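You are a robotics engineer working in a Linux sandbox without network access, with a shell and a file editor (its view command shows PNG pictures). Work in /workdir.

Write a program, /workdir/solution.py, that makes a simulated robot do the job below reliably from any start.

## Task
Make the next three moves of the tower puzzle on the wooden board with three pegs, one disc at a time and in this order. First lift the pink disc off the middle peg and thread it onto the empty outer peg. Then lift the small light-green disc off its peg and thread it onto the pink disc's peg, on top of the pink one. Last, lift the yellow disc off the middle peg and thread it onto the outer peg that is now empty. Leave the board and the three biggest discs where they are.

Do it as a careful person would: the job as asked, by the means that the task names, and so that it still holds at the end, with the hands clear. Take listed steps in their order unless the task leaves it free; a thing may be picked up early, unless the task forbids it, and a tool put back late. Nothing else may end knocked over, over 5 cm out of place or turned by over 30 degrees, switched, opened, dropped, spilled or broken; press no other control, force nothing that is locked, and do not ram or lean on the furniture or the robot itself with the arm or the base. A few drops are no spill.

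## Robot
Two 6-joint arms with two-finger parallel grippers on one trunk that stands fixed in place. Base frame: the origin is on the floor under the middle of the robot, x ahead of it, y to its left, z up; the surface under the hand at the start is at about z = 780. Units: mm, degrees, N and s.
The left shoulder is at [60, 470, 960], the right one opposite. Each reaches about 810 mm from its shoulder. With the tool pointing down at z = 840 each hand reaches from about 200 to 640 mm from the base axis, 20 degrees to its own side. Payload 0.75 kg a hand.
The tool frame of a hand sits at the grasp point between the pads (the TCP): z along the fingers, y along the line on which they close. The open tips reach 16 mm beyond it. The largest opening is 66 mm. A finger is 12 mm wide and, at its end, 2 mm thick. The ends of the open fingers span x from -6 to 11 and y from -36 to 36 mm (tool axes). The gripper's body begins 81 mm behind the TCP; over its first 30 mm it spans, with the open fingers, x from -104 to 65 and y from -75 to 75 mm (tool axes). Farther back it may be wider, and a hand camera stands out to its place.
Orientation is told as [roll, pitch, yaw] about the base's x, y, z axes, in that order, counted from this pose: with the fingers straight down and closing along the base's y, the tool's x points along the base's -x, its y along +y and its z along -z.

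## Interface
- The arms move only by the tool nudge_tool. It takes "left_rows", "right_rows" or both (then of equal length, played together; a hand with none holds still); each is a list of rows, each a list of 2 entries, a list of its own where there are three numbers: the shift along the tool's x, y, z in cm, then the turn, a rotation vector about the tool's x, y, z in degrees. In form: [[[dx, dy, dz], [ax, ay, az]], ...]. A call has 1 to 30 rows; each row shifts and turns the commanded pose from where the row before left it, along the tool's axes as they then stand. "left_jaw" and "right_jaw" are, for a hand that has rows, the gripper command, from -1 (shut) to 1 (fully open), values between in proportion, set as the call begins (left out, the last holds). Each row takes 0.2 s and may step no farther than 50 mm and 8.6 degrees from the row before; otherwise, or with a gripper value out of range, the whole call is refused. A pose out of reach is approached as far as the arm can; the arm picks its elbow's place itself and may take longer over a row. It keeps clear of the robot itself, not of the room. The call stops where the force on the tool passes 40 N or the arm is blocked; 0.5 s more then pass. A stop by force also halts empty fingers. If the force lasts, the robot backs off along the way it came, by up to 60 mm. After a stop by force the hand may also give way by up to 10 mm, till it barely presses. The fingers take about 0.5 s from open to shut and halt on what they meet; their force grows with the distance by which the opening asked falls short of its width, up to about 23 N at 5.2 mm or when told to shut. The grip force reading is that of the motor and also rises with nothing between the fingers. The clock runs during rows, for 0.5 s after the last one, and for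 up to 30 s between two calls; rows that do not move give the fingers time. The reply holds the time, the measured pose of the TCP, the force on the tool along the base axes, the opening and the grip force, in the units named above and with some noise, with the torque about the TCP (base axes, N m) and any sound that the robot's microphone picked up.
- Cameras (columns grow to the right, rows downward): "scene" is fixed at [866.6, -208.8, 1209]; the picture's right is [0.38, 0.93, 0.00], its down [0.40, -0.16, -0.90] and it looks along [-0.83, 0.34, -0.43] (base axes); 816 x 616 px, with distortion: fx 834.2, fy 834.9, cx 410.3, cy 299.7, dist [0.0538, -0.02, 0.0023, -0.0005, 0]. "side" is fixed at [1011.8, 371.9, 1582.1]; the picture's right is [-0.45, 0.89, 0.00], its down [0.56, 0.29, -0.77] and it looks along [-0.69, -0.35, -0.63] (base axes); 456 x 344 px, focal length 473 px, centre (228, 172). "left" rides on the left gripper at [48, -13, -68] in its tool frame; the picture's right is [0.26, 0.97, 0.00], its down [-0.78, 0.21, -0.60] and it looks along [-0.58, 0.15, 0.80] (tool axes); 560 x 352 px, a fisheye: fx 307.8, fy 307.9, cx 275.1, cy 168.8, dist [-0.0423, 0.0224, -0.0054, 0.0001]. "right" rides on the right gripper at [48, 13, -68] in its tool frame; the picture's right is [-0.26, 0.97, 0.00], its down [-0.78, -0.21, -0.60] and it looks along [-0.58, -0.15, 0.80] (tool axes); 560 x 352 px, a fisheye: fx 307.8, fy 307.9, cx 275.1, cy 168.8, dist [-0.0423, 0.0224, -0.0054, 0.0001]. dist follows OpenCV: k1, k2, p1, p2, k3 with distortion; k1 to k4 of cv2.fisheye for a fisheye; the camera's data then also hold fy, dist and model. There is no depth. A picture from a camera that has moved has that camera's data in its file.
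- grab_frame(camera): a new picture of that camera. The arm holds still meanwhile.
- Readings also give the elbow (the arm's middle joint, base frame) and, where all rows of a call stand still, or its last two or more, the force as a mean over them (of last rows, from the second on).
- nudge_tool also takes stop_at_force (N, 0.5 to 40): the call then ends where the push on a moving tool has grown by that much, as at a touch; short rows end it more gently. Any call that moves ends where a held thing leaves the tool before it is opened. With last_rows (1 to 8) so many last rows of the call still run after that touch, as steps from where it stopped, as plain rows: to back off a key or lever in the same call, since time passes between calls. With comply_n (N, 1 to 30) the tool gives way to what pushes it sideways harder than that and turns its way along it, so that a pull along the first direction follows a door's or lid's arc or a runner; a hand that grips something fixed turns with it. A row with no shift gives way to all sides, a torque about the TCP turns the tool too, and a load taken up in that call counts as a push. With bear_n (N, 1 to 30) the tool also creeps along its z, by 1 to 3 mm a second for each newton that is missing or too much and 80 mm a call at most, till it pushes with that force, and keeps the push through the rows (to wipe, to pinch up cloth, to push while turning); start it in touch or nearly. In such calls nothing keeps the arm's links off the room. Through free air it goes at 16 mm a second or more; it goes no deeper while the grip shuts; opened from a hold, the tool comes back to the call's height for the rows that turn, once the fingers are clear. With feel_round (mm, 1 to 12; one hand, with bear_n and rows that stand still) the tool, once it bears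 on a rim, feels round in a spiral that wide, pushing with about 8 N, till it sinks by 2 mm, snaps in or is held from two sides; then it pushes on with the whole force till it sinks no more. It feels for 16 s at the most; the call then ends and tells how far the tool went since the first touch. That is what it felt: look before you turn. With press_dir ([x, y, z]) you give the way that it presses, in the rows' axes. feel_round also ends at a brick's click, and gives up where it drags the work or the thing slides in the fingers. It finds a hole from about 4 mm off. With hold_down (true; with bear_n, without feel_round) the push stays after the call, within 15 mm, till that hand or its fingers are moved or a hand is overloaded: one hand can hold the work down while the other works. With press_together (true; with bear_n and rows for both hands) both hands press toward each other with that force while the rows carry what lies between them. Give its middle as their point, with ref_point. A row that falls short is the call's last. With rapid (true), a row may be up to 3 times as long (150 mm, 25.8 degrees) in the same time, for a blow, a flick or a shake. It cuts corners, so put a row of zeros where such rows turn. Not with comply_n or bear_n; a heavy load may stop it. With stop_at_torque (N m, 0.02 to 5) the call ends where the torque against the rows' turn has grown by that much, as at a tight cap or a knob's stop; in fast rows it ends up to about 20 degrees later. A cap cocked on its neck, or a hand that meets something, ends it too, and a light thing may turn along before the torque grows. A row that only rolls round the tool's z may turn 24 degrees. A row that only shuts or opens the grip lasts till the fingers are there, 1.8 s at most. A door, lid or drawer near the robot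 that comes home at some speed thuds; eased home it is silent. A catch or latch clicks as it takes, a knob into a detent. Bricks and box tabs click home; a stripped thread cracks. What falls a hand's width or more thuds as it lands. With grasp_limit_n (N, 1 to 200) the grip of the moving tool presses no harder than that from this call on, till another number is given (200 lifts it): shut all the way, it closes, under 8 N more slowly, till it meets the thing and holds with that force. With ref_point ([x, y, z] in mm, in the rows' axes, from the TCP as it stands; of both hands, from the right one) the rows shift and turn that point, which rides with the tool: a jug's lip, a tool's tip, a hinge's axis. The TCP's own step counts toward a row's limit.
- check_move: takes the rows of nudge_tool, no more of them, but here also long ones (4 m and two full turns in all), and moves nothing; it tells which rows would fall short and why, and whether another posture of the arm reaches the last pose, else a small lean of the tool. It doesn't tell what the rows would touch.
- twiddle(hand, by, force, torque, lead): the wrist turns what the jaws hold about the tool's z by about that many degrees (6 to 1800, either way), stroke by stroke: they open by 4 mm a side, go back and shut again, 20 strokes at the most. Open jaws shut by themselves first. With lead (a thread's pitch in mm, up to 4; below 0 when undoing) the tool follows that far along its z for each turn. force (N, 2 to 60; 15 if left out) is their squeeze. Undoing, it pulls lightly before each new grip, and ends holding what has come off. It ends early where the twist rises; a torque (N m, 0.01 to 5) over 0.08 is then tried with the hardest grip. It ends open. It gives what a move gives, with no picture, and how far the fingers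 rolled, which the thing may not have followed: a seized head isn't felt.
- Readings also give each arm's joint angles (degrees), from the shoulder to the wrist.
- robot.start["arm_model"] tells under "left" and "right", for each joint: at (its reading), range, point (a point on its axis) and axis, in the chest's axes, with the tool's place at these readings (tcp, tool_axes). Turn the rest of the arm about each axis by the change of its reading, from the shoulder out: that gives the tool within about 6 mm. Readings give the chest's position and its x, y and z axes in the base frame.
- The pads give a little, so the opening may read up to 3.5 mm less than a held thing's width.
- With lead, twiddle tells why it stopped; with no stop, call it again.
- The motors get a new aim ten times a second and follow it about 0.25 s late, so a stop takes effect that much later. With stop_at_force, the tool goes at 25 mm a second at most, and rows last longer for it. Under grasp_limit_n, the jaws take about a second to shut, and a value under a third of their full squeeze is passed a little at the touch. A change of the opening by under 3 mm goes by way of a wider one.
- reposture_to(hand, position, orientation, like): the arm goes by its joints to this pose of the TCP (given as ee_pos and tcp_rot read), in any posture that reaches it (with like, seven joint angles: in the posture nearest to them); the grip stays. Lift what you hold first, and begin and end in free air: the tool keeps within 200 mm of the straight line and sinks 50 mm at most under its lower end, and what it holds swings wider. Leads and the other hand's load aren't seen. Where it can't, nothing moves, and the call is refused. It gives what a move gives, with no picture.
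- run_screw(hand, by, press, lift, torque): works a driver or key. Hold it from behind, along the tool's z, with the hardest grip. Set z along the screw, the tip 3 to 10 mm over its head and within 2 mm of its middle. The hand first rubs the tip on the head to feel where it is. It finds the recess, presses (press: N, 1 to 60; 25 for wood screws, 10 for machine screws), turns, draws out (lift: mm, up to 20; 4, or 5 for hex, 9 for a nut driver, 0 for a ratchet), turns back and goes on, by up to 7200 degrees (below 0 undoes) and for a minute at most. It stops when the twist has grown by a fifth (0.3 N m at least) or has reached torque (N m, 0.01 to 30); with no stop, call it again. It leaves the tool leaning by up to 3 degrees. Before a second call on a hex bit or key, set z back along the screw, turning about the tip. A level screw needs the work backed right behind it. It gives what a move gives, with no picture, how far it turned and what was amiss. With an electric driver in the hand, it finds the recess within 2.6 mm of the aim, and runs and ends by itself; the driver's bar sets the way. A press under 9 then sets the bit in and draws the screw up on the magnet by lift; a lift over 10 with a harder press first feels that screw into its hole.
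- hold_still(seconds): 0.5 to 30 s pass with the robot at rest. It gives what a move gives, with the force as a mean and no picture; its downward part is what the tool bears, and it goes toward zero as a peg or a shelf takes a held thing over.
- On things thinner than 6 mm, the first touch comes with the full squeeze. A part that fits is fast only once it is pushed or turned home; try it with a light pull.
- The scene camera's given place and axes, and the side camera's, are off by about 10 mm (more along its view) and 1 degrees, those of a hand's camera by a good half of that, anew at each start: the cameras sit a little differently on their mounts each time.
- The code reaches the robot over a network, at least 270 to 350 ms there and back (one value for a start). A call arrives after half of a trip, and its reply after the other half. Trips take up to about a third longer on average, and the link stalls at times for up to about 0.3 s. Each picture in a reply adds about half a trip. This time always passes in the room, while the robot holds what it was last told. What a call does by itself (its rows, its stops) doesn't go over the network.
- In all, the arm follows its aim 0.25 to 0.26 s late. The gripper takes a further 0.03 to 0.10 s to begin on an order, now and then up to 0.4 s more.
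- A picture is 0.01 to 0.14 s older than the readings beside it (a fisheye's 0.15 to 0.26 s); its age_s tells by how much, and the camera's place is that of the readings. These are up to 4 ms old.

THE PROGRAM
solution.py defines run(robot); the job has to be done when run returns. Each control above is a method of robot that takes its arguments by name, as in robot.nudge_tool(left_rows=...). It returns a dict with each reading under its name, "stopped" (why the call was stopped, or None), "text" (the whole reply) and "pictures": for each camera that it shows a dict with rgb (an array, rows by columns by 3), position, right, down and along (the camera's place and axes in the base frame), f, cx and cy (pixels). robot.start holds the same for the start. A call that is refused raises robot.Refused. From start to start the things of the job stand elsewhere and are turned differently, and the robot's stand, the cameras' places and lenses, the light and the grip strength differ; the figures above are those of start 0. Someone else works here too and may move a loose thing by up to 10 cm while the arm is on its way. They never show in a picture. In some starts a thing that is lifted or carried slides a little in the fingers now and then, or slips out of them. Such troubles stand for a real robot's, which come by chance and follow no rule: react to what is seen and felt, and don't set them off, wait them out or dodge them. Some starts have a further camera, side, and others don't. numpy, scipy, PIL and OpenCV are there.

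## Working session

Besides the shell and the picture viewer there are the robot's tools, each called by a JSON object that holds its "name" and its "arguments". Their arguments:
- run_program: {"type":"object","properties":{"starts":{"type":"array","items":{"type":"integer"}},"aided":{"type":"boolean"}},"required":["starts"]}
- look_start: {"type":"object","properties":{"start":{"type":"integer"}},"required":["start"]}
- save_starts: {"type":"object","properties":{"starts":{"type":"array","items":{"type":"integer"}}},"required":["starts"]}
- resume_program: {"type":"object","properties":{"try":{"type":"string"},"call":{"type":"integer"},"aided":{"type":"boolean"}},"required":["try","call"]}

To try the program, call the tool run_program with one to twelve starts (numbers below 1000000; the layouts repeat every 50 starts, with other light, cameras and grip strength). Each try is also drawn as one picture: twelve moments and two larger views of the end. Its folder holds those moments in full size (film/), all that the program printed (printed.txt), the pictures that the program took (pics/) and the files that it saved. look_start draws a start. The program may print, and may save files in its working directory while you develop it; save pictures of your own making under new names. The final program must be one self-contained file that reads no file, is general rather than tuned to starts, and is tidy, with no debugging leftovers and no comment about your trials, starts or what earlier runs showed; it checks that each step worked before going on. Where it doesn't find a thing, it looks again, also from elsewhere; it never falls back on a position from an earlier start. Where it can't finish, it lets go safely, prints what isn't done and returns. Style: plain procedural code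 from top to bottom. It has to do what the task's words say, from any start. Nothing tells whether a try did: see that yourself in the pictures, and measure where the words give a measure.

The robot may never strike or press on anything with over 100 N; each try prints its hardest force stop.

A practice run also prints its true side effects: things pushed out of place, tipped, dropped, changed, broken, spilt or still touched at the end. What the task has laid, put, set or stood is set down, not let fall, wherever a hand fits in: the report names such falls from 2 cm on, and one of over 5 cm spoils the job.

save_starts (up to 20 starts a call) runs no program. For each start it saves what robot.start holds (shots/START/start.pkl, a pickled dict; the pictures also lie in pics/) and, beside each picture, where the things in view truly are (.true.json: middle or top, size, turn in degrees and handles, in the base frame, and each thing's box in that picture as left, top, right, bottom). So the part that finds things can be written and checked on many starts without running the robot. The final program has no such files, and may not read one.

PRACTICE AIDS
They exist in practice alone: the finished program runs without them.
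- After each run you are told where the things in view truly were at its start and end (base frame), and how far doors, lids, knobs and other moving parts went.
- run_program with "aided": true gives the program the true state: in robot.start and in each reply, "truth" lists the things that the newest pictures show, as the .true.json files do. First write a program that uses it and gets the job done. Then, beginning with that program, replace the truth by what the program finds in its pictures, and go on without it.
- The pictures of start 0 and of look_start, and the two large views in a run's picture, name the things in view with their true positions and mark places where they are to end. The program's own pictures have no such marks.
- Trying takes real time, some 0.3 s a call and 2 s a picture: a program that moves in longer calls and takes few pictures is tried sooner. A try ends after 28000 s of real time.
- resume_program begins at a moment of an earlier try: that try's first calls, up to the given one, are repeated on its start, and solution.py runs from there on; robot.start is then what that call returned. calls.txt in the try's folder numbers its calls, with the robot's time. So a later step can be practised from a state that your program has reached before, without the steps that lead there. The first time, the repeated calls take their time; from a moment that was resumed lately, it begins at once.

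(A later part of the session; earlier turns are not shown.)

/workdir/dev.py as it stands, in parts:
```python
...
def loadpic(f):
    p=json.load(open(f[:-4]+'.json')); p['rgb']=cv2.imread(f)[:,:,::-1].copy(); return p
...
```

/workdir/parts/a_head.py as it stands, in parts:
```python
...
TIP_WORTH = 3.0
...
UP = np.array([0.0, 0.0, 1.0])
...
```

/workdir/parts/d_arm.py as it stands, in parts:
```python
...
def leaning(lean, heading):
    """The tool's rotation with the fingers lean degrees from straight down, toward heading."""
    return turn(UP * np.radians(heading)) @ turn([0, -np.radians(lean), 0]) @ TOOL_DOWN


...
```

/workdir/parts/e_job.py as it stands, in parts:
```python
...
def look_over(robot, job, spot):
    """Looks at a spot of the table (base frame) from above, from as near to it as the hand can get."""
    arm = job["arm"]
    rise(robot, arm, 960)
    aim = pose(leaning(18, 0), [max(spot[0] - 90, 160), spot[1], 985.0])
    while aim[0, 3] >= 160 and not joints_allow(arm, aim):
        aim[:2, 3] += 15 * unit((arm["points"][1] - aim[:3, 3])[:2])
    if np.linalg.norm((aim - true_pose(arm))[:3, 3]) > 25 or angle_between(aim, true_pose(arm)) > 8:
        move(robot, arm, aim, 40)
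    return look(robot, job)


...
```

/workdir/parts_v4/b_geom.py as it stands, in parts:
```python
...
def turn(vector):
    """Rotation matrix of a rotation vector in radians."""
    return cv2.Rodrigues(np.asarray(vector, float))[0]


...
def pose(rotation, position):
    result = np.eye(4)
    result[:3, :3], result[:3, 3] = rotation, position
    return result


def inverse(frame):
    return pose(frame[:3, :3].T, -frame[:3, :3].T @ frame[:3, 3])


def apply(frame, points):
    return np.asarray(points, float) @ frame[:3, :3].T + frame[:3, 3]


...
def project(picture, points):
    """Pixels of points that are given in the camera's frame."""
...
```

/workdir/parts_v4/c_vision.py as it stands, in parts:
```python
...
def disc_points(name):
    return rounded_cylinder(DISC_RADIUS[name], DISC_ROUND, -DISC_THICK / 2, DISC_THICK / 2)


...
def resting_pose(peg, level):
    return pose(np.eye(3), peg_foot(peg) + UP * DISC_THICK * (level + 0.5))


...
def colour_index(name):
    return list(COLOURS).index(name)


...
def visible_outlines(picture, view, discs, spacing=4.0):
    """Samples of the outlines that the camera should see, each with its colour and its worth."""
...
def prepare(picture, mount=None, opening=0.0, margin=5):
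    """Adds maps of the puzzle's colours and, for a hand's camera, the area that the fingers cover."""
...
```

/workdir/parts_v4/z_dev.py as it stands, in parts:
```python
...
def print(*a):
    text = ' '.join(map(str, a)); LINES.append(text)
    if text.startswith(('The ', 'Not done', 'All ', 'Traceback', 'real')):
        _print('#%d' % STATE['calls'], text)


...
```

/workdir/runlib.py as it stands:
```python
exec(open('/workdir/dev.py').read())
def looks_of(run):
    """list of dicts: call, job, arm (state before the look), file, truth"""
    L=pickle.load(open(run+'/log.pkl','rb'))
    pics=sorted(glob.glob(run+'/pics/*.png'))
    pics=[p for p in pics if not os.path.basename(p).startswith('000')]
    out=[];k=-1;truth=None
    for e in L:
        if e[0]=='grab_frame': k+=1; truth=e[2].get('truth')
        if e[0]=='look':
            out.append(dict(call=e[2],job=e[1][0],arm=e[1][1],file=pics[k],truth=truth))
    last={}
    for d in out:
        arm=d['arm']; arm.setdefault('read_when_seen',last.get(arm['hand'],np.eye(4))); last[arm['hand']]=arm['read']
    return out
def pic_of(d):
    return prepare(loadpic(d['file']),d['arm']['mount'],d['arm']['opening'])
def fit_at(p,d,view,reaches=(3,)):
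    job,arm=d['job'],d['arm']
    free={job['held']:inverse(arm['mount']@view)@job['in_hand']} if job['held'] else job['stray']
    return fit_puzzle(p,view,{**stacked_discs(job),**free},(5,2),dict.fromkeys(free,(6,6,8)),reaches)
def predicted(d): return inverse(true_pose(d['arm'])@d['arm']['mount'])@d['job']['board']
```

View /workdir/dbg/z.png

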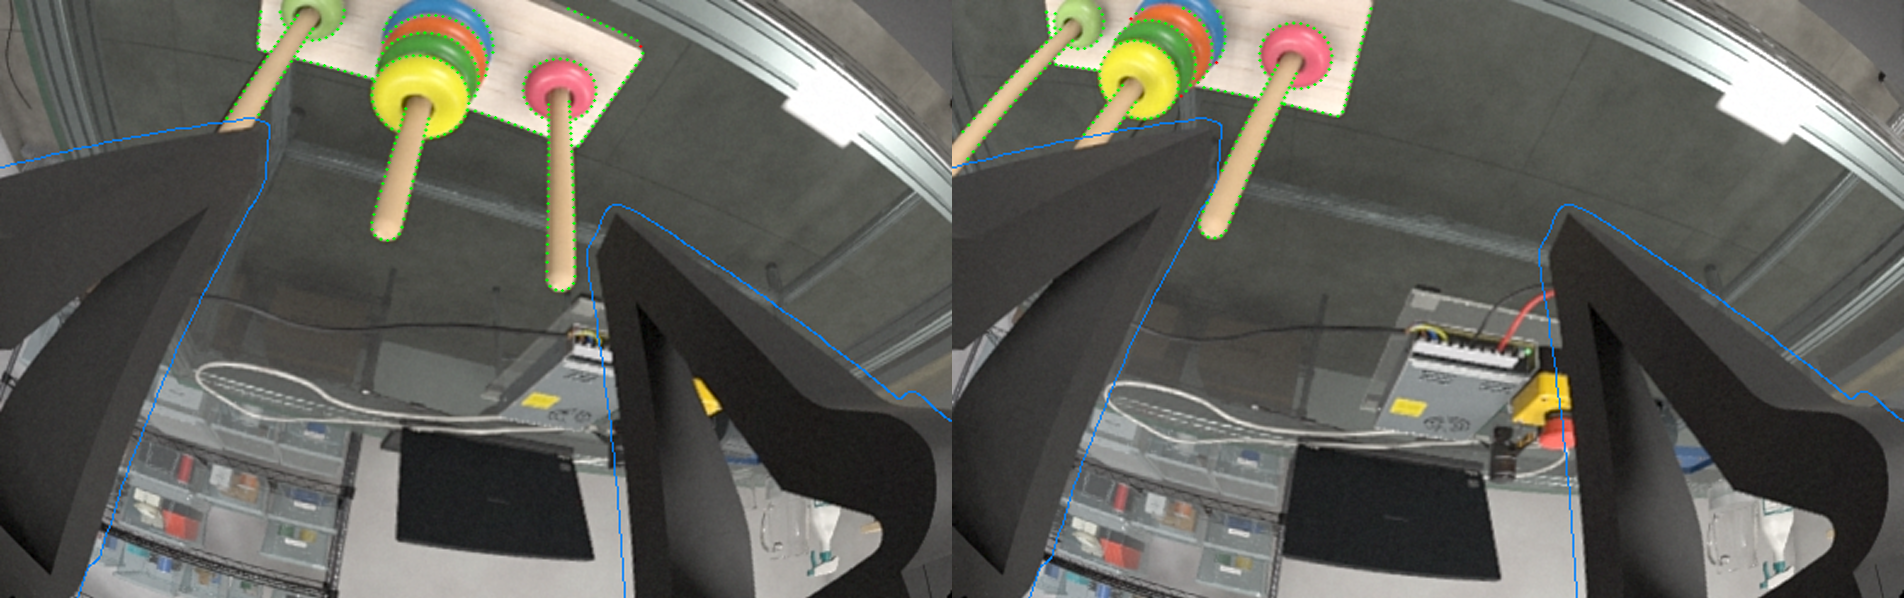

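```bash
cd /workdir && sed -n 1,62p runs/016_start60/trace.txt | cut -c1-190; cat gripstat.py
```

```text
room scene (array([295.6,  42.9]), np.float64(-1.6))  P(289,25,861)/0 S(286,-43,800)/0 Y(290,24,846)/0 W(289,25,852)/0-92.0
mount [ 5.8 -2.3 -9.5]
  #4 n1 q0.99 p1.00/119 at[-85.4   0.5 181.7] d[6.5 4.1 0.7] 
jaw 66.0 -> 65.9 0.1 t 9.6
  #6 n1 q0.94 p0.96/124 at[-85.3  -0.2 182.2] d[ 0.  -0.1 -0. ] 
PLAN pick pink left 5.4 lean 35 heading -0 roll 0 board [289.7  39.1] err 0.7 [ 0.  -3.5 -3. ]
jaw 49.2 -> 50.9 0.1 t 13.9
go [-12.   -0.3 157.8] [ 1.4 -1.1 -0.2] 
  #10 n1 q0.99 p0.99/134 at[-13.   -1.9 159.7] d[-2.3 -0.4  2.1] 
go [  0.    0.  123.3] [-0.4 -1.5  0.8] 
  #12 n1 q0.99 p0.99/205 at[ -0.7  -1.6 123.8] d[-0.3 -0.  -0.3] 
go [ 0.   0.  86.9] [0.7 0.3 0.6] 
mount [ 5.8 -2.1 -9.6]
  #14 n1 q0.99 p0.98/234 at[-0.1  0.1 86.8] d[-0.8 -0.3 -0.7] 
go [  0.    0.  100.9] [-0.2  1.3 -0.6] 
go [ 0.   0.  80.9] [ 0.4 -1.   0. ] 
go [ 0.   0.  69.4] [ 1.1  0.3 -0.3] 
  #18 n1 q0.98 p1.00/236 at[ 0.8  0.1 69. ] d[-0.3 -0.2 -0.1] 
jaw 0.0 -> 37.8 5.6 t 34.3
  #20 n1 q0.98 p1.00/239 at[-1.4  0.8 70.1] d[ 0.2 -0.3  0.1] D0.97 tilt[-2.2 -3.4] hand[3.6 0.2 6.5] w37.8  P(287,26,862)/4 Y(290,26,846)/0
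go [ 0.   0.  76.1] [ 0.9 -0.7 -1.4] 
go [  0.    0.  102.4] [-0.9  1.1  0.5] 
  #23 n1 q0.99 p0.99/216 at[ -0.9   1.1 103.6] d[ 0.2 -0.   0.5] D1.00 tilt[-1.8 -2.6] hand[3.7 0.3 6.2] w37.8  P(288,26,896)/3
go [  0.    0.  130.7] [-0.5  0.5 -0. ] 
  #25 n1 q0.99 p0.99/186 at[  0.3   0.8 130.8] d[0.8 0.3 0.2] D0.98 tilt[-2.2 -2.4] hand[3.6 0.3 6.3] w37.8  P(289,26,923)/3
go [  0.    0.  157.8] [ 0.6  0.  -0.1] 
  #27 n1 q0.98 p1.00/118 at[  1.    0.7 158.4] d[0.2 0.6 0.6] D0.98 tilt[-2.7 -4.9] hand[3.4 0.4 6.3] w37.6  P(290,26,951)/5
PLAN put 7.9 lean 33 heading -20 roll -5
go [-10.8  73.2 157.8] [-0.5  0.2 -1.5] 
  #30 n1 q0.99 p1.00/145 at[-13.1  74.1 155.8] d[-1.5  0.6 -0.6] D0.97 tilt[ 0.4 -0.6] hand[3.6 0.3 6. ] w37.6  P(278,100,948)/1
PLAN put 7.9 lean 33 heading -20 roll -5
go [  0.   68.  146.8] [-0.6 -0.2 -0.7] 
  #32 n1 q0.99 p1.00/142 at[ -1.2  67.9 146.5] d[-0.5  0.1  0.2] D0.97 tilt[ 0.6 -0.1] hand[3.6 0.3 5.9] w37.6  P(290,93,939)/1
go [  0.   68.  146.8] [ 0.7  0.  -0. ] 
  #34 n1 q0.99 p1.00/139 at[  0.8  68.1 146.6] d[ 0.1  0.1 -0.2] D0.97 tilt[-0.  -0.1] hand[3.6 0.3 6. ] w37.6  P(292,93,939)/0
go [  0.   68.  124.8] [ 0.9 -0.2  0.1] 
  #36 n1 q0.99 p1.00/171 at[ -0.2  67.4 124.8] d[-1.1 -0.4 -0.1] D0.97 tilt[ 0.4 -0.4] hand[3.6 0.3 5.9] w37.6  P(291,93,917)/1
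go [ 0. 68. 98.] [ 0.3 -0.9  0.6] 
  #38 n1 q0.99 p1.00/207 at[-1.  67.  98.4] d[-1.2 -0.1 -0.3] D0.96 tilt[ 0.9 -0.5] hand[3.7 0.2 5.8] w37.6  P(291,92,890)/1 Y(289,26,846)/0
go [ 0.  68.  71.5] [-0.6 -0.4 -0.1] 
  #40 n1 q0.99 p0.98/202 at[-2.2 67.4 70.8] d[-1.7 -0.2 -0.6] D0.96 tilt[ 0.2 -0.1] hand[3.6 0.3 5.9] w37.6  P(290,93,863)/0
go [ 0.  68.  44.2] [0.9 1.5 0.5] 
  #42 n1 q0.99 p1.00/148 at[-0.5 69.2 43.8] d[-1.5 -0.3 -1. ] D0.98 tilt[ 0.8 -0. ] hand[3.6 0.3 5.8] w37.6  P(292,94,836)/0
go [ 0.  68.  17.6] [ 0.9  0.7 -0.7] 
  #44 n1 q0.93 p1.00/93 at[-0.2 68.4 15.6] d[-1.8 -0.2 -1.1] D1.00 tilt[-0.2 -0.2] hand[3.3 0.5 6.4] w37.6  P(292,94,808)/0
go [ 0.  68.  12.8] [ 1.  -0.1  0.7] 
  #46 n1 q0.91 p0.99/92 at[ 0.4 67.8 13.3] d[-0.7 -0.1 -0.1] D1.00 tilt[-0.9 -0. ] hand[3.2 0.5 6.4] w37.6  P(292,93,806)/1
jaw 49.2 -> 49.6 0.0 t 71.2
jaw 66.0 -> 65.5 0.1 t 75.8
  #51 n1 q0.96 p0.96/128 at[-82.3  -4.7 178.5] d[12.1 -1.   0.7]  P(293,94,800)/0 S(286,-42,800)/0 Y(290,28,846)/0 W(289,27,852)/0-92.0
jaw 66.0 -> 65.5 0.2 t 80.3
  #53 n1 q0.98 p0.98/129 at[-82.4  -5.3 179. ] d[ 0.1 -0.2  0. ] 
PLAN pick light-green left 6.4 lean 35 heading 10 roll 0 board [289.8  41.2] err 0.1 [ 0.1 -3.6 -2.8]
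jaw 44.4 -> 44.6 0.1 t 83.6
go [-11.8 -70.4 157.8] [ 1.9 -0.1 -0.4] 
  #56 n1 q0.91 p0.99/156 at[-10.1 -69.4 159.5] d[-0.3  1.1  2.1] 
go [  0.  -68.  114.9] [ 0.8 -0.4  0.9] 
  #58 n1 q0.94 p1.00/202 at[  0.7 -68.7 115.6] d[-0.1 -0.4 -0.1] 
go [  0.  -68.   70.6] [-0.3  0.3 -0.9] 
  #60 n1 q0.96 p1.00/203 at[ -1.1 -67.9  69.7] d[-0.8 -0.3 -0.1] 
go [  0.  -68.   25.6] [ 1.4  1.1 -0.9] 
  #62 n1 q0.89 p0.98/120 at[  0.6 -67.6  24.3] d[-0.8 -0.7 -0.4] 
import pickle,glob,sys,numpy as np
for run in sorted(sum([glob.glob(a) for a in sys.argv[1:]],[])):
    L=pickle.load(open(run+'/log.pkl','rb')); F=[];W={}
    for e in L:
        if e[0]=='nudge_tool':
            for h in ('left','right'):
                if e[2][h+'_gripper_force']>3: F.append(e[2][h+'_gripper_force'])
        if e[0]=='look' and e[1][0].get('held') and 'in_hand' in e[1][0]:
            f=e[1][0]['in_hand']; n=f[:3,2]*-np.sign(f[:3,2]@[1,0,1])
            W.setdefault(e[1][0]['held'],[]).append(np.r_[np.degrees(np.arcsin(n[1])),np.degrees(np.arctan2(n[0],-n[2])),f[:3,3],e[1][1]['opening']])
    print('%-14s F %.0f'%(run[5:],np.median(F)),' | '.join('%s roll %.0f..%.0f dp %.0f x %.1f z %.1f d %.1f w %.1f..%.1f'%(k[0],np.min(v,0)[0],np.max(v,0)[0],np.ptp(v,axis=0)[1],v[1][2],v[1][4],np.ptp(np.array(v)[1:,2:5],axis=0).max(),np.min(v,0)[5],np.max(v,0)[5]) for k,v in W.items()))
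```

```bash
cd /workdir && cat cover.py; echo ----; cat moved.py; echo ----; python3 moved.py 2>&1 | tail -30
```

```text
exec(open('/workdir/runlib.py').read())
d,T=load(0); arms=[new_arm(d,h) for h in ('left','right')]
if len(sys.argv)>2: print(arms[0]['range'],arms[1]['range'])
rng=np.random.default_rng(1); res=[]
S=[{-1:['light-green'],0:['blue','orange','green','yellow'],1:[]},{-1:[],0:['blue','orange','green','yellow'],1:['pink']},{-1:[],0:['blue','orange','green'],1:['pink','light-green']}]
img=np.full((700,600,3),255,np.uint8); cv2.rectangle(img,(300-79,350-200),(300+79,350+200),(0,0,0))
t=time.time()
while len(res)<int(sys.argv[1]):
    s=rng.integers(50); B=true_board(load(s)[1]); k=rng.integers(3); name,target=MOVES[k]
    job={'stacks':S[k],'stray':{}}; discs=stacked_discs(job); R=DISC_RADIUS[name]
    c=rng.normal(size=2)*[45,65]
    inside=np.all(np.abs(c)<BOARD_HALF)
    if not inside:
        if np.all(np.abs(c)<np.array(BOARD_HALF)+R): continue
    if any(np.linalg.norm(c-peg_foot(p)[:2])<R+(DISC_RADIUS[S[k][p][0]] if S[k][p] else 5.4) for p in (-1,0,1)): continue
    f=pose(np.eye(3),np.r_[c,7.65-(0 if inside else 12)])
    h=min((plan_pick(a,B,discs,name,f,top_of(job,target)[:3,3]) for a in arms),key=lambda x:x[0])
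    res.append((inside,c[0]>0,h[0]))
    col=(0,0,255) if not np.isfinite(h[0]) else (0,160,255) if h[0]>100 else (0,160,0)
    cv2.circle(img,(int(300+2*c[0]),int(350-2*c[1])),5,col,-1)
    if np.isfinite(h[0]): cv2.putText(img,'%d/%d'%(round(np.degrees(np.arccos(-h[1][2,2]))*np.sign(-h[1][2,0]+1e-9)),round(np.degrees(np.arctan2(-h[1][0,1],h[1][1,1])))),(int(306+2*c[0]),int(354-2*c[1])),0,0.3,(0,0,0))
r=np.array(res,float)
for i in (1,0):
    for far in (0,1):
        m=(r[:,0]==i)&(r[:,1]==far); print('board' if i else 'table','far' if far else 'near',m.sum(),'any',np.isfinite(r[m,2]).sum(),'direct',(r[m,2]<100).sum())
print((time.time()-t)/len(res)); cv2.imwrite('dbg/z.png',img)
----
import pickle,sys,numpy as np
for run in sys.argv[1:]:
    first={};big={}
    for e in pickle.load(open(run+'/log.pkl','rb')):
        if e[0]=='grab_frame':
            for t in e[2].get('truth') or []:
                c=t.get('centre') or t.get('top')
                if c is None: continue
                first.setdefault(t['name'],c); d=np.linalg.norm(np.subtract(c,first[t['name']]))
                if d>10 and t['name'] not in('pink disc','small green disc','yellow disc'): big[t['name']]=round(d)
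    if big: print(run,big)
----
```

```bash
cd /workdir && python3 moved.py runs/008* runs/009* runs/01[016]* 2>&1 | tail -30; cat > t5.py <<'E'
exec(open('/workdir/runlib.py').read())
# margin (px) of the discs / board / peg tips in the survey view, for several leans, over the measured mounts
for run in sorted(glob.glob('runs/016*')):
    d=looks_of(run)[3]; p=loadpic(d['file']); arm=d['arm']
    out=[]
    for lean,back in ((18,90),(14,90),(12,90),(14,100)):
        tool=pose(leaning(lean,0),[-back+8,0,193.0]); view=inverse(tool@arm['mount'])@pose(turn(UP*np.radians(-2)),[0,0,0])
        top=min(project(p,apply(view@resting_pose(g,0),disc_points('light-green')))[:,1].min() for g in (-1,1))
        q=prepare(p,arm['mount'],66.0)
        s=visible_outlines(q,view,{'light-green':resting_pose(-1,0),'blue':resting_pose(0,0)})
        out.append('%d/%d: top %4.0f peg %3d tips %2d'%(lean,back,top,(s['colours']==colour_index('peg')).sum(),(s['worth']==TIP_WORTH).sum()))
    print(run[9:].ljust(8),arm['hand'][0],' | '.join(out))
E
python3 t5.py
```

```text
runs/011_start21 {'right peg': 10}
start10  l 18/90: top    8 peg 148 tips  8 | 14/90: top   24 peg 140 tips  8 | 12/90: top   31 peg 137 tips  8 | 14/100: top   33 peg 148 tips  8
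start14  l 18/90: top   22 peg 150 tips  8 | 14/90: top   36 peg 141 tips  8 | 12/90: top   43 peg 136 tips  7 | 14/100: top   45 peg 138 tips  7
start2   r 18/90: top   12 peg 173 tips 10 | 14/90: top   27 peg 173 tips 12 | 12/90: top   35 peg 170 tips 12 | 14/100: top   37 peg 181 tips 12
start21  r 18/90: top   14 peg 148 tips  8 | 14/90: top   29 peg 140 tips  8 | 12/90: top   37 peg 138 tips  7 | 14/100: top   39 peg 151 tips  9
start3   l 18/90: top    7 peg 144 tips  9 | 14/90: top   22 peg 137 tips  9 | 12/90: top   30 peg 130 tips  9 | 14/100: top   32 peg 131 tips  8
start60  l 18/90: top   24 peg 143 tips  7 | 14/90: top   38 peg 131 tips  7 | 12/90: top   45 peg 128 tips  7 | 14/100: top   47 peg 125 tips  6
start64  l 18/90: top    8 peg 143 tips  8 | 14/90: top   23 peg 142 tips  7 | 12/90: top   31 peg 144 tips  8 | 14/100: top   33 peg 151 tips  9
start7   r 18/90: top   17 peg 143 tips  8 | 14/90: top   32 peg 145 tips  8 | 12/90: top   39 peg 148 tips  9 | 14/100: top   41 peg 152 tips 10
```

```bash
cd /workdir && sed -i 's/aim = pose(leaning(18, 0), /aim = pose(leaning(14, 0), /' parts/e_job.py && ls parts && python3 build.py solution.py && grep -n "leaning(14" solution.py && cat brief.py
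```

```text
a_head.py
b_geom.py
c_vision.py
d_arm.py
e_job.py
z_dev.py
1109:    aim = pose(leaning(14, 0), [max(spot[0] - 90, 160), spot[1], 985.0])
import sys,re
# prints only the notable lines of a trace.txt
for run in sys.argv[1:]:
    print('==',run)
    for l in open(run+'/trace.txt'):
        l=l.rstrip()
        if l.startswith('go'):
            v=[[float(x) for x in g.split()] for g in re.findall(r'\[([^\]]*)\]',l)[:2]]
            if (max(abs(v[1][0]),abs(v[1][1]))>2.5 and v[0][2]<140) or not l.endswith(']'): print(l[:150])
        elif l.startswith('  #'):
            d=re.search(r' d\[([^\]]*)\]',l); D=re.search(r' D([\d.]+)',l); q=re.search(r'q([\d.]+) p([\d.]+)/(\d+)',l)
            if 'NOBOARD' in l or ' n1 ' not in l or (d and max(abs(float(x)) for x in d.group(1).split())>2.5) or (D and float(D.group(1))<0.75) or (q and (float(q.group(1))<0.65 or float(q.group(2))<0.7)): print(l[:190])
        elif l.startswith('jaw'):
            if float(l.split()[1])<30: print(l)
        elif l.startswith('SPOT') and 'array([0., 0., 1.])' in l: pass
        else: print(l[:170])
```

{"name": "run_program", "arguments": {"starts": [1001,1104,1206,1309,1416,1517,1619,1722,1823,1925,2026,2127]}}

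```text
start 1001: the program ran to its end; ended at 242 s after 166 calls; force stops 0; side effects: none; picture: runs/017_start1001/film.png
truly, at the start (base frame, mm): pink disc middle [379.0, 25.0, 861.0], turned -22.0 degrees; left peg top [382.0, 93.0, 792.0], turned -92.0 degrees; small green disc middle [376.0, -43.0, 800.0], turned -90.0 degrees; yellow disc middle [380.0, 24.0, 846.0], turned -39.0 degrees; right peg top [376.0, -43.0, 792.0], turned -92.0 degrees; large green disc middle [379.0, 25.0, 831.0], turned -56.0 degrees; orange disc middle [380.0, 25.0, 815.0], turned -73.0 degrees; blue disc middle [379.0, 24.0, 800.0], turned -90.0 degrees; wooden peg board middle [379.0, 25.0, 852.0], turned -92.0 degrees; terminal cover middle [553.0, 267.0, 816.0], turned to -0.0 degrees (shut 0.0, open 85.0); mains cord middle [673.0, -71.0, 783.0]; red stop button middle [580.0, 373.0, 869.0], slid to 0.0 (shut 0.0, open 4.0); power unit middle [623.0, 314.0, 818.0], turned -90.0 degrees
truly, at the end (base frame, mm): pink disc middle [381.0, 94.0, 800.0], turned -38.0 degrees; left peg top [381.0, 93.0, 792.0], turned -92.0 degrees; small green disc middle [380.0, 94.0, 815.0], turned -118.0 degrees; yellow disc middle [375.0, -43.0, 800.0], turned -31.0 degrees; right peg top [376.0, -43.0, 792.0], turned -92.0 degrees; red stop button middle [580.0, 373.0, 869.0], slid to 0.0 (shut 0.0, open 4.0); terminal cover middle [553.0, 267.0, 816.0], turned to -0.0 degrees (shut 0.0, open 85.0); black capacitor middle [685.0, 358.0, 863.0], turned -90.0 degrees; servo plug middle [660.0, 481.0, 821.0], turned -8.0 degrees; power unit middle [623.0, 314.0, 818.0], turned -90.0 degrees; servo drive middle [667.0, 531.0, 819.0], turned -98.0 degrees
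truly, parts that move: terminal cover turns from 0 (shut) to 85 (open) degrees: -0 at the start, -0 to -0 on the way, -0 at the end; red stop button slides from 0 (shut) to 4 (open) mm: 0 at the start, 0 to 0 on the way, 0 at the end
#164 All three moves are made.
#166 real time 422

start 1104: the program ran to its end; ended at 269 s after 179 calls; force stops 0; side effects: none; picture: runs/017_start1104/film.png
truly, at the start (base frame, mm): pink disc middle [421.0, -33.0, 861.0], turned -22.0 degrees; left peg top [424.0, 35.0, 792.0], turned -92.0 degrees; small green disc middle [418.0, -101.0, 800.0], turned -90.0 degrees; yellow disc middle [421.0, -34.0, 846.0], turned -39.0 degrees; right peg top [418.0, -101.0, 792.0], turned -92.0 degrees; large green disc middle [421.0, -33.0, 831.0], turned -56.0 degrees; orange disc middle [421.0, -33.0, 815.0], turned -73.0 degrees; blue disc middle [421.0, -34.0, 800.0], turned -90.0 degrees; wooden peg board middle [421.0, -33.0, 852.0], turned -92.0 degrees; terminal cover middle [553.0, 317.0, 816.0], turned to -0.0 degrees (shut 0.0, open 85.0); mains cord middle [673.0, -21.0, 783.0]; red stop button middle [581.0, 423.0, 869.0], slid to 0.0 (shut 0.0, open 4.0); power unit middle [623.0, 364.0, 818.0], turned -90.0 degrees
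truly, at the end (base frame, mm): pink disc middle [423.0, 34.0, 800.0], turned -38.0 degrees; left peg top [423.0, 34.0, 792.0], turned -93.0 degrees; small green disc middle [423.0, 33.0, 815.0], turned -116.0 degrees; yellow disc middle [416.0, -103.0, 800.0], turned -24.0 degrees; right peg top [416.0, -102.0, 792.0], turned -93.0 degrees; red stop button middle [581.0, 423.0, 869.0], slid to 0.0 (shut 0.0, open 4.0); terminal cover middle [553.0, 317.0, 816.0], turned to -0.0 degrees (shut 0.0, open 85.0); power unit middle [623.0, 364.0, 818.0], turned -90.0 degrees; black capacitor middle [685.0, 408.0, 863.0], turned -90.0 degrees; servo plug middle [660.0, 531.0, 821.0], turned -8.0 degrees; servo drive middle [667.0, 581.0, 819.0], turned -98.0 degrees
truly, parts that move: terminal cover turns from 0 (shut) to 85 (open) degrees: -0 at the start, -0 to -0 on the way, -0 at the end; red stop button slides from 0 (shut) to 4 (open) mm: 0 at the start, 0 to 0 on the way, 0 at the end
#88 The light-green disc: it has turned in the fingers.
#177 All three moves are made.
#179 real time 491

start 1206: the program ran to its end; ended at 240 s after 166 calls; force stops 0; side effects: none; picture: runs/017_start1206/film.png
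truly, at the start (base frame, mm): pink disc middle [421.0, -78.0, 861.0], turned -22.0 degrees; left peg top [424.0, -10.0, 792.0], turned -92.0 degrees; small green disc middle [418.0, -146.0, 800.0], turned -90.0 degrees; yellow disc middle [421.0, -79.0, 846.0], turned -39.0 degrees; right peg top [418.0, -146.0, 792.0], turned -92.0 degrees; large green disc middle [421.0, -78.0, 831.0], turned -56.0 degrees; orange disc middle [421.0, -78.0, 815.0], turned -73.0 degrees; blue disc middle [421.0, -79.0, 800.0], turned -90.0 degrees; wooden peg board middle [421.0, -78.0, 852.0], turned -92.0 degrees; terminal cover middle [553.0, 267.0, 816.0], turned to -0.0 degrees (shut 0.0, open 85.0); red stop button middle [580.0, 373.0, 869.0], slid to 0.0 (shut 0.0, open 4.0); power unit middle [623.0, 314.0, 818.0], turned -90.0 degrees; mains cord middle [673.0, -71.0, 783.0]; black capacitor middle [685.0, 358.0, 863.0], turned -90.0 degrees
truly, at the end (base frame, mm): pink disc middle [424.0, -12.0, 800.0], turned -36.0 degrees; left peg top [424.0, -13.0, 792.0], turned -92.0 degrees; small green disc middle [424.0, -14.0, 815.0], turned -116.0 degrees; yellow disc middle [420.0, -149.0, 800.0], turned -27.0 degrees; right peg top [419.0, -149.0, 792.0], turned -92.0 degrees; red stop button middle [580.0, 373.0, 869.0], slid to 0.0 (shut 0.0, open 4.0); terminal cover middle [553.0, 267.0, 816.0], turned to -0.0 degrees (shut 0.0, open 85.0); black capacitor middle [685.0, 358.0, 863.0], turned -90.0 degrees; large green disc middle [421.0, -82.0, 831.0], turned -56.0 degrees; power unit middle [623.0, 314.0, 818.0], turned -90.0 degrees; orange disc middle [422.0, -81.0, 815.0], turned -73.0 degrees; servo drive middle [667.0, 531.0, 819.0], turned -98.0 degrees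; blue disc middle [421.0, -82.0, 800.0], turned -90.0 degrees; wooden peg board middle [421.0, -81.0, 852.0], turned -92.0 degrees
truly, parts that move: terminal cover turns from 0 (shut) to 85 (open) degrees: -0 at the start, -0 to -0 on the way, -0 at the end; red stop button slides from 0 (shut) to 4 (open) mm: 0 at the start, 0 to 0 on the way, 0 at the end
#164 All three moves are made.
#166 real time 424

start 1309: the program ran to its end; ended at 240 s after 165 calls; force stops 0; side effects: none; picture: runs/017_start1309/film.png
truly, at the start (base frame, mm): pink disc middle [421.0, -103.0, 861.0], turned -22.0 degrees; left peg top [424.0, -35.0, 792.0], turned -92.0 degrees; small green disc middle [418.0, -171.0, 800.0], turned -90.0 degrees; yellow disc middle [422.0, -103.0, 846.0], turned -39.0 degrees; right peg top [418.0, -171.0, 792.0], turned -92.0 degrees; large green disc middle [421.0, -103.0, 831.0], turned -56.0 degrees; orange disc middle [421.0, -103.0, 815.0], turned -73.0 degrees; blue disc middle [421.0, -104.0, 800.0], turned -90.0 degrees; wooden peg board middle [421.0, -103.0, 852.0], turned -92.0 degrees; terminal cover middle [553.0, 267.0, 816.0], turned to -0.0 degrees (shut 0.0, open 85.0); mains cord middle [673.0, -71.0, 783.0]; mains plug middle [695.0, -308.0, 678.0], turned 0.0 degrees
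truly, at the end (base frame, mm): pink disc middle [424.0, -34.0, 800.0], turned -47.0 degrees; left peg top [424.0, -35.0, 792.0], turned -93.0 degrees; small green disc middle [424.0, -36.0, 815.0], turned -111.0 degrees; yellow disc middle [419.0, -170.0, 800.0], turned -26.0 degrees; right peg top [418.0, -171.0, 792.0], turned -93.0 degrees; terminal cover middle [553.0, 267.0, 816.0], turned to -0.0 degrees (shut 0.0, open 85.0); large green disc middle [420.0, -103.0, 831.0], turned -56.0 degrees; orange disc middle [421.0, -103.0, 815.0], turned -73.0 degrees; black capacitor middle [685.0, 358.0, 863.0], turned -90.0 degrees; blue disc middle [420.0, -104.0, 800.0], turned -90.0 degrees; power unit middle [623.0, 314.0, 818.0], turned -90.0 degrees; wooden peg board middle [421.0, -103.0, 852.0], turned -93.0 degrees; servo drive middle [667.0, 531.0, 819.0], turned -98.0 degrees
truly, parts that move: terminal cover turns from 0 (shut) to 85 (open) degrees: -0 at the start, -0 to -0 on the way, -0 at the end; red stop button slides from 0 (shut) to 4 (open) mm: 0 at the start, 0 to 0 on the way, 0 at the end
#164 All three moves are made.
#165 real time 428

start 1416: the program ran to its end; ended at 244 s after 175 calls; force stops 0; side effects: none; picture: runs/017_start1416/film.png
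truly, at the start (base frame, mm): pink disc middle [373.0, -25.0, 861.0], turned -22.0 degrees; left peg top [376.0, 43.0, 792.0], turned -92.0 degrees; small green disc middle [370.0, -93.0, 800.0], turned -90.0 degrees; yellow disc middle [373.0, -26.0, 846.0], turned -39.0 degrees; right peg top [370.0, -93.0, 792.0], turned -92.0 degrees; large green disc middle [373.0, -25.0, 831.0], turned -56.0 degrees; orange disc middle [373.0, -25.0, 815.0], turned -73.0 degrees; blue disc middle [373.0, -26.0, 800.0], turned -90.0 degrees; wooden peg board middle [373.0, -25.0, 852.0], turned -92.0 degrees; terminal cover middle [553.0, 217.0, 816.0], turned to -0.0 degrees (shut 0.0, open 85.0); red stop button middle [580.0, 323.0, 869.0], slid to 0.0 (shut 0.0, open 4.0); power unit middle [623.0, 264.0, 818.0], turned -90.0 degrees; mains cord middle [673.0, -121.0, 783.0]; black capacitor middle [685.0, 308.0, 863.0], turned -90.0 degrees
truly, at the end (base frame, mm): pink disc middle [375.0, 42.0, 800.0], turned -43.0 degrees; left peg top [376.0, 43.0, 792.0], turned -92.0 degrees; small green disc middle [377.0, 43.0, 815.0], turned -104.0 degrees; yellow disc middle [371.0, -93.0, 800.0], turned -25.0 degrees; right peg top [371.0, -93.0, 792.0], turned -92.0 degrees; red stop button middle [580.0, 323.0, 869.0], slid to 0.0 (shut 0.0, open 4.0); terminal cover middle [553.0, 217.0, 816.0], turned to -0.0 degrees (shut 0.0, open 85.0); servo plug middle [660.0, 431.0, 821.0], turned -8.0 degrees; black capacitor middle [685.0, 308.0, 863.0], turned -90.0 degrees; servo drive middle [667.0, 481.0, 819.0], turned -98.0 degrees; power unit middle [623.0, 264.0, 818.0], turned -90.0 degrees
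truly, parts that move: terminal cover turns from 0 (shut) to 85 (open) degrees: -0 at the start, -0 to -0 on the way, -0 at the end; red stop button slides from 0 (shut) to 4 (open) mm: 0 at the start, 0 to 0 on the way, 0 at the end
#173 All three moves are made.
#175 real time 438

start 1517: the program ran to its end; ended at 245 s after 168 calls; force stops 0; side effects: none; picture: runs/017_start1517/film.png
truly, at the start (base frame, mm): pink disc middle [421.0, 35.0, 861.0], turned -22.0 degrees; left peg top [424.0, 103.0, 792.0], turned -92.0 degrees; small green disc middle [418.0, -33.0, 800.0], turned -90.0 degrees; yellow disc middle [422.0, 34.0, 846.0], turned -39.0 degrees; right peg top [418.0, -33.0, 792.0], turned -92.0 degrees; large green disc middle [421.0, 35.0, 831.0], turned -56.0 degrees; orange disc middle [422.0, 35.0, 815.0], turned -73.0 degrees; blue disc middle [421.0, 34.0, 800.0], turned -90.0 degrees; wooden peg board middle [421.0, 35.0, 852.0], turned -92.0 degrees; terminal cover middle [553.0, 367.0, 816.0], turned to -0.0 degrees (shut 0.0, open 85.0); mains cord middle [673.0, 29.0, 783.0]
truly, at the end (base frame, mm): pink disc middle [428.0, 101.0, 800.0], turned -44.0 degrees; left peg top [428.0, 102.0, 792.0], turned -94.0 degrees; small green disc middle [428.0, 103.0, 815.0], turned -108.0 degrees; yellow disc middle [419.0, -35.0, 800.0], turned -40.0 degrees; right peg top [418.0, -34.0, 792.0], turned -94.0 degrees; power unit middle [623.0, 414.0, 818.0], turned -90.0 degrees; black capacitor middle [685.0, 458.0, 863.0], turned -90.0 degrees
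truly, parts that move: terminal cover turns from 0 (shut) to 85 (open) degrees: -0 at the start, -0 to -0 on the way, -0 at the end; red stop button slides from 0 (shut) to 4 (open) mm: 0 at the start, 0 to 0 on the way, 0 at the end
#96 The light-green disc: it has turned in the fingers.
#166 All three moves are made.
#168 real time 439

start 1619: the program ran to its end; ended at 238 s after 158 calls; force stops 0; side effects: none; picture: runs/017_start1619/film.png
truly, at the start (base frame, mm): pink disc middle [340.0, 75.0, 861.0], turned -22.0 degrees; left peg top [343.0, 143.0, 792.0], turned -92.0 degrees; small green disc middle [337.0, 7.0, 800.0], turned -90.0 degrees; yellow disc middle [341.0, 75.0, 846.0], turned -39.0 degrees; right peg top [337.0, 7.0, 792.0], turned -92.0 degrees; large green disc middle [340.0, 75.0, 831.0], turned -56.0 degrees; orange disc middle [340.0, 75.0, 815.0], turned -73.0 degrees; blue disc middle [340.0, 74.0, 800.0], turned -90.0 degrees; wooden peg board middle [340.0, 75.0, 852.0], turned -92.0 degrees; terminal cover middle [553.0, 317.0, 816.0], turned to -0.0 degrees (shut 0.0, open 85.0); red stop button middle [580.0, 423.0, 869.0], slid to 0.0 (shut 0.0, open 4.0); mains cord middle [673.0, -21.0, 783.0]; power unit middle [623.0, 364.0, 818.0], turned -90.0 degrees; black capacitor middle [685.0, 408.0, 863.0], turned -90.0 degrees
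truly, at the end (base frame, mm): pink disc middle [344.0, 145.0, 800.0], turned -42.0 degrees; left peg top [343.0, 146.0, 792.0], turned -93.0 degrees; small green disc middle [341.0, 145.0, 815.0], turned -105.0 degrees; yellow disc middle [336.0, 10.0, 800.0], turned -15.0 degrees; right peg top [336.0, 10.0, 792.0], turned -93.0 degrees; red stop button middle [580.0, 423.0, 869.0], slid to 0.0 (shut 0.0, open 4.0); terminal cover middle [553.0, 317.0, 816.0], turned to -0.0 degrees (shut 0.0, open 85.0); power unit middle [623.0, 364.0, 818.0], turned -90.0 degrees; black capacitor middle [685.0, 408.0, 863.0], turned -90.0 degrees; large green disc middle [339.0, 78.0, 831.0], turned -56.0 degrees; servo plug middle [660.0, 532.0, 821.0], turned -8.0 degrees; orange disc middle [340.0, 78.0, 815.0], turned -73.0 degrees; small grey parts bag middle [642.0, 511.0, 786.0]; blue disc middle [339.0, 77.0, 800.0], turned -90.0 degrees; wooden peg board middle [340.0, 78.0, 852.0], turned -93.0 degrees; servo drive middle [667.0, 581.0, 819.0], turned -98.0 degrees
truly, parts that move: terminal cover turns from 0 (shut) to 85 (open) degrees: -0 at the start, -0 to -0 on the way, -0 at the end; red stop button slides from 0 (shut) to 4 (open) mm: 0 at the start, 0 to 0 on the way, 0 at the end
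#156 All three moves are made.
#158 real time 418

start 1722: the program ran to its end; ended at 236 s after 165 calls; force stops 0; side effects: none; picture: runs/017_start1722/film.png
truly, at the start (base frame, mm): pink disc middle [355.0, 75.0, 861.0], turned -22.0 degrees; left peg top [358.0, 143.0, 792.0], turned -92.0 degrees; small green disc middle [352.0, 7.0, 800.0], turned -90.0 degrees; yellow disc middle [356.0, 75.0, 846.0], turned -39.0 degrees; right peg top [352.0, 7.0, 792.0], turned -92.0 degrees; large green disc middle [355.0, 75.0, 831.0], turned -56.0 degrees; orange disc middle [355.0, 75.0, 815.0], turned -73.0 degrees; blue disc middle [355.0, 74.0, 800.0], turned -90.0 degrees; wooden peg board middle [355.0, 75.0, 852.0], turned -92.0 degrees; terminal cover middle [553.0, 317.0, 816.0], turned to -0.0 degrees (shut 0.0, open 85.0); red stop button middle [580.0, 423.0, 869.0], slid to 0.0 (shut 0.0, open 4.0); power unit middle [623.0, 364.0, 818.0], turned -90.0 degrees; black capacitor middle [685.0, 408.0, 863.0], turned -90.0 degrees; mains cord middle [673.0, -21.0, 783.0]
truly, at the end (base frame, mm): pink disc middle [358.0, 142.0, 800.0], turned -41.0 degrees; left peg top [358.0, 143.0, 792.0], turned -92.0 degrees; small green disc middle [357.0, 144.0, 815.0], turned -115.0 degrees; yellow disc middle [352.0, 6.0, 800.0], turned -18.0 degrees; right peg top [352.0, 7.0, 792.0], turned -92.0 degrees; red stop button middle [580.0, 423.0, 869.0], slid to 0.0 (shut 0.0, open 4.0); terminal cover middle [553.0, 317.0, 816.0], turned to -0.0 degrees (shut 0.0, open 85.0); power unit middle [623.0, 364.0, 818.0], turned -90.0 degrees; black capacitor middle [685.0, 408.0, 863.0], turned -90.0 degrees; large green disc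 middle [354.0, 75.0, 831.0], turned -56.0 degrees; orange disc middle [355.0, 75.0, 815.0], turned -73.0 degrees; blue disc middle [354.0, 74.0, 800.0], turned -90.0 degrees; wooden peg board middle [355.0, 75.0, 852.0], turned -92.0 degrees; servo drive middle [667.0, 581.0, 819.0], turned -98.0 degrees
truly, parts that move: terminal cover turns from 0 (shut) to 85 (open) degrees: -0 at the start, -0 to -0 on the way, -0 at the end; red stop button slides from 0 (shut) to 4 (open) mm: 0 at the start, 0 to 0 on the way, 0 at the end
#163 All three moves are made.
#165 real time 419

start 1823: the program ran to its end; ended at 251 s after 174 calls; force stops 0; side effects: none; picture: runs/017_start1823/film.png
truly, at the start (base frame, mm): pink disc middle [421.0, 35.0, 861.0], turned -22.0 degrees; left peg top [424.0, 103.0, 792.0], turned -92.0 degrees; small green disc middle [418.0, -33.0, 800.0], turned -90.0 degrees; yellow disc middle [422.0, 34.0, 846.0], turned -39.0 degrees; right peg top [418.0, -33.0, 792.0], turned -92.0 degrees; large green disc middle [421.0, 35.0, 831.0], turned -56.0 degrees; orange disc middle [422.0, 35.0, 815.0], turned -73.0 degrees; blue disc middle [421.0, 34.0, 800.0], turned -90.0 degrees; wooden peg board middle [421.0, 35.0, 852.0], turned -92.0 degrees; terminal cover middle [553.0, 217.0, 816.0], turned to -0.0 degrees (shut 0.0, open 85.0); red stop button middle [580.0, 323.0, 869.0], slid to 0.0 (shut 0.0, open 4.0)
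truly, at the end (base frame, mm): pink disc middle [424.0, 98.0, 800.0], turned -32.0 degrees; left peg top [426.0, 98.0, 792.0], turned -92.0 degrees; small green disc middle [425.0, 99.0, 815.0], turned -105.0 degrees; yellow disc middle [420.0, -39.0, 800.0], turned -36.0 degrees; right peg top [420.0, -38.0, 792.0], turned -92.0 degrees; red stop button middle [580.0, 323.0, 869.0], slid to 0.0 (shut 0.0, open 4.0); terminal cover middle [553.0, 217.0, 816.0], turned to -0.0 degrees (shut 0.0, open 85.0); servo drive middle [667.0, 481.0, 819.0], turned -98.0 degrees; black capacitor middle [685.0, 308.0, 863.0], turned -90.0 degrees; power unit middle [623.0, 264.0, 818.0], turned -90.0 degrees
truly, parts that move: terminal cover turns from 0 (shut) to 85 (open) degrees: -0 at the start, -0 to -0 on the way, -0 at the end; red stop button slides from 0 (shut) to 4 (open) mm: 0 at the start, 0 to 0 on the way, 0 at the end
#172 All three moves are made.
#174 real time 448

start 1925: the program ran to its end; ended at 242 s after 159 calls; force stops 0; side effects: none; picture: runs/017_start1925/film.png
truly, at the start (base frame, mm): pink disc middle [421.0, -25.0, 861.0], turned -22.0 degrees; left peg top [424.0, 43.0, 792.0], turned -92.0 degrees; small green disc middle [418.0, -93.0, 800.0], turned -90.0 degrees; yellow disc middle [422.0, -25.0, 846.0], turned -39.0 degrees; right peg top [418.0, -93.0, 792.0], turned -92.0 degrees; large green disc middle [421.0, -25.0, 831.0], turned -56.0 degrees; orange disc middle [421.0, -25.0, 815.0], turned -73.0 degrees; blue disc middle [421.0, -26.0, 800.0], turned -90.0 degrees; wooden peg board middle [421.0, -25.0, 852.0], turned -92.0 degrees; mains cord middle [673.0, -21.0, 783.0]; terminal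 cover middle [553.0, 317.0, 816.0], turned to -0.0 degrees (shut 0.0, open 85.0)
truly, at the end (base frame, mm): pink disc middle [426.0, 41.0, 800.0], turned -24.0 degrees; left peg top [424.0, 40.0, 792.0], turned -93.0 degrees; small green disc middle [424.0, 39.0, 815.0], turned -111.0 degrees; yellow disc middle [417.0, -94.0, 800.0], turned -28.0 degrees; right peg top [418.0, -96.0, 792.0], turned -93.0 degrees; terminal cover middle [553.0, 317.0, 816.0], turned to -0.0 degrees (shut 0.0, open 85.0); power unit middle [623.0, 364.0, 818.0], turned -90.0 degrees; black capacitor middle [685.0, 408.0, 863.0], turned -90.0 degrees
truly, parts that move: terminal cover turns from 0 (shut) to 85 (open) degrees: -0 at the start, -0 to -0 on the way, -0 at the end; red stop button slides from 0 (shut) to 4 (open) mm: 0 at the start, 0 to 0 on the way, 0 at the end
#157 All three moves are made.
#159 real time 416

start 2026: the program ran to its end; ended at 289 s after 186 calls; force stops 0; side effects: none; picture: runs/017_start2026/film.png
truly, at the start (base frame, mm): pink disc middle [421.0, 13.0, 861.0], turned -22.0 degrees; left peg top [424.0, 81.0, 792.0], turned -92.0 degrees; small green disc middle [418.0, -55.0, 800.0], turned -90.0 degrees; yellow disc middle [422.0, 12.0, 846.0], turned -39.0 degrees; right peg top [418.0, -55.0, 792.0], turned -92.0 degrees; large green disc middle [421.0, 13.0, 831.0], turned -56.0 degrees; orange disc middle [422.0, 13.0, 815.0], turned -73.0 degrees; blue disc middle [421.0, 12.0, 800.0], turned -90.0 degrees; wooden peg board middle [421.0, 13.0, 852.0], turned -92.0 degrees; terminal cover middle [553.0, 217.0, 816.0], turned to -0.0 degrees (shut 0.0, open 85.0); red stop button middle [580.0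, 323.0, 869.0], slid to 0.0 (shut 0.0, open 4.0); power unit middle [623.0, 264.0, 818.0], turned -90.0 degrees; mains cord middle [673.0, -121.0, 783.0]; black capacitor middle [685.0, 308.0, 863.0], turned -90.0 degrees
truly, at the end (base frame, mm): pink disc middle [423.0, 79.0, 800.0], turned -43.0 degrees; left peg top [424.0, 79.0, 792.0], turned -93.0 degrees; small green disc middle [424.0, 78.0, 815.0], turned -101.0 degrees; yellow disc middle [418.0, -57.0, 800.0], turned -40.0 degrees; right peg top [417.0, -57.0, 792.0], turned -93.0 degrees; red stop button middle [580.0, 323.0, 869.0], slid to 0.0 (shut 0.0, open 4.0); terminal cover middle [553.0, 217.0, 816.0], turned to -0.0 degrees (shut 0.0, open 85.0); black capacitor middle [685.0, 308.0, 863.0], turned -90.0 degrees; servo drive middle [667.0, 481.0, 819.0], turned -98.0 degrees; power unit middle [623.0, 264.0, 818.0], turned -90.0 degrees
truly, parts that move: terminal cover turns from 0 (shut) to 85 (open) degrees: -0 at the start, -0 to -0 on the way, -0 at the end; red stop button slides from 0 (shut) to 4 (open) mm: 0 at the start, 0 to 0 on the way, 0 at the end
#184 All three moves are made.
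#186 real time 508

start 2127: the program ran to its end; ended at 226 s after 157 calls; force stops 0; side effects: none; picture: runs/017_start2127/film.png
truly, at the start (base frame, mm): pink disc middle [421.0, -153.0, 861.0], turned -22.0 degrees; left peg top [424.0, -85.0, 792.0], turned -92.0 degrees; small green disc middle [418.0, -221.0, 800.0], turned -90.0 degrees; yellow disc middle [421.0, -154.0, 846.0], turned -39.0 degrees; right peg top [418.0, -221.0, 792.0], turned -92.0 degrees; large green disc middle [421.0, -153.0, 831.0], turned -56.0 degrees; orange disc middle [421.0, -153.0, 815.0], turned -73.0 degrees; blue disc middle [421.0, -154.0, 800.0], turned -90.0 degrees; wooden peg board middle [421.0, -153.0, 852.0], turned -92.0 degrees; terminal cover middle [553.0, 217.0, 816.0], turned to -0.0 degrees (shut 0.0, open 85.0); power unit middle [623.0, 264.0, 818.0], turned -90.0 degrees; mains cord middle [673.0, -121.0, 783.0]; black capacitor middle [685.0, 308.0, 863.0], turned -90.0 degrees
truly, at the end (base frame, mm): pink disc middle [424.0, -83.0, 800.0], turned -52.0 degrees; left peg top [424.0, -83.0, 792.0], turned -93.0 degrees; small green disc middle [424.0, -84.0, 815.0], turned -117.0 degrees; yellow disc middle [416.0, -218.0, 800.0], turned -26.0 degrees; right peg top [416.0, -219.0, 792.0], turned -93.0 degrees; large green disc middle [420.0, -151.0, 831.0], turned -57.0 degrees; orange disc middle [421.0, -150.0, 815.0], turned -74.0 degrees; blue disc middle [420.0, -152.0, 800.0], turned -91.0 degrees; wooden peg board middle [420.0, -151.0, 852.0], turned -93.0 degrees; terminal cover middle [553.0, 217.0, 816.0], turned to -0.0 degrees (shut 0.0, open 85.0); servo drive middle [667.0, 481.0, 819.0],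 turned -98.0 degrees; black capacitor middle [685.0, 308.0, 863.0], turned -90.0 degrees; power unit middle [623.0, 264.0, 818.0], turned -90.0 degrees
truly, parts that move: terminal cover turns from 0 (shut) to 85 (open) degrees: -0 at the start, -0 to -0 on the way, -0 at the end; red stop button slides from 0 (shut) to 4 (open) mm: 0 at the start, 0 to 0 on the way, 0 at the end
#155 All three moves are made.
#157 real time 402
```

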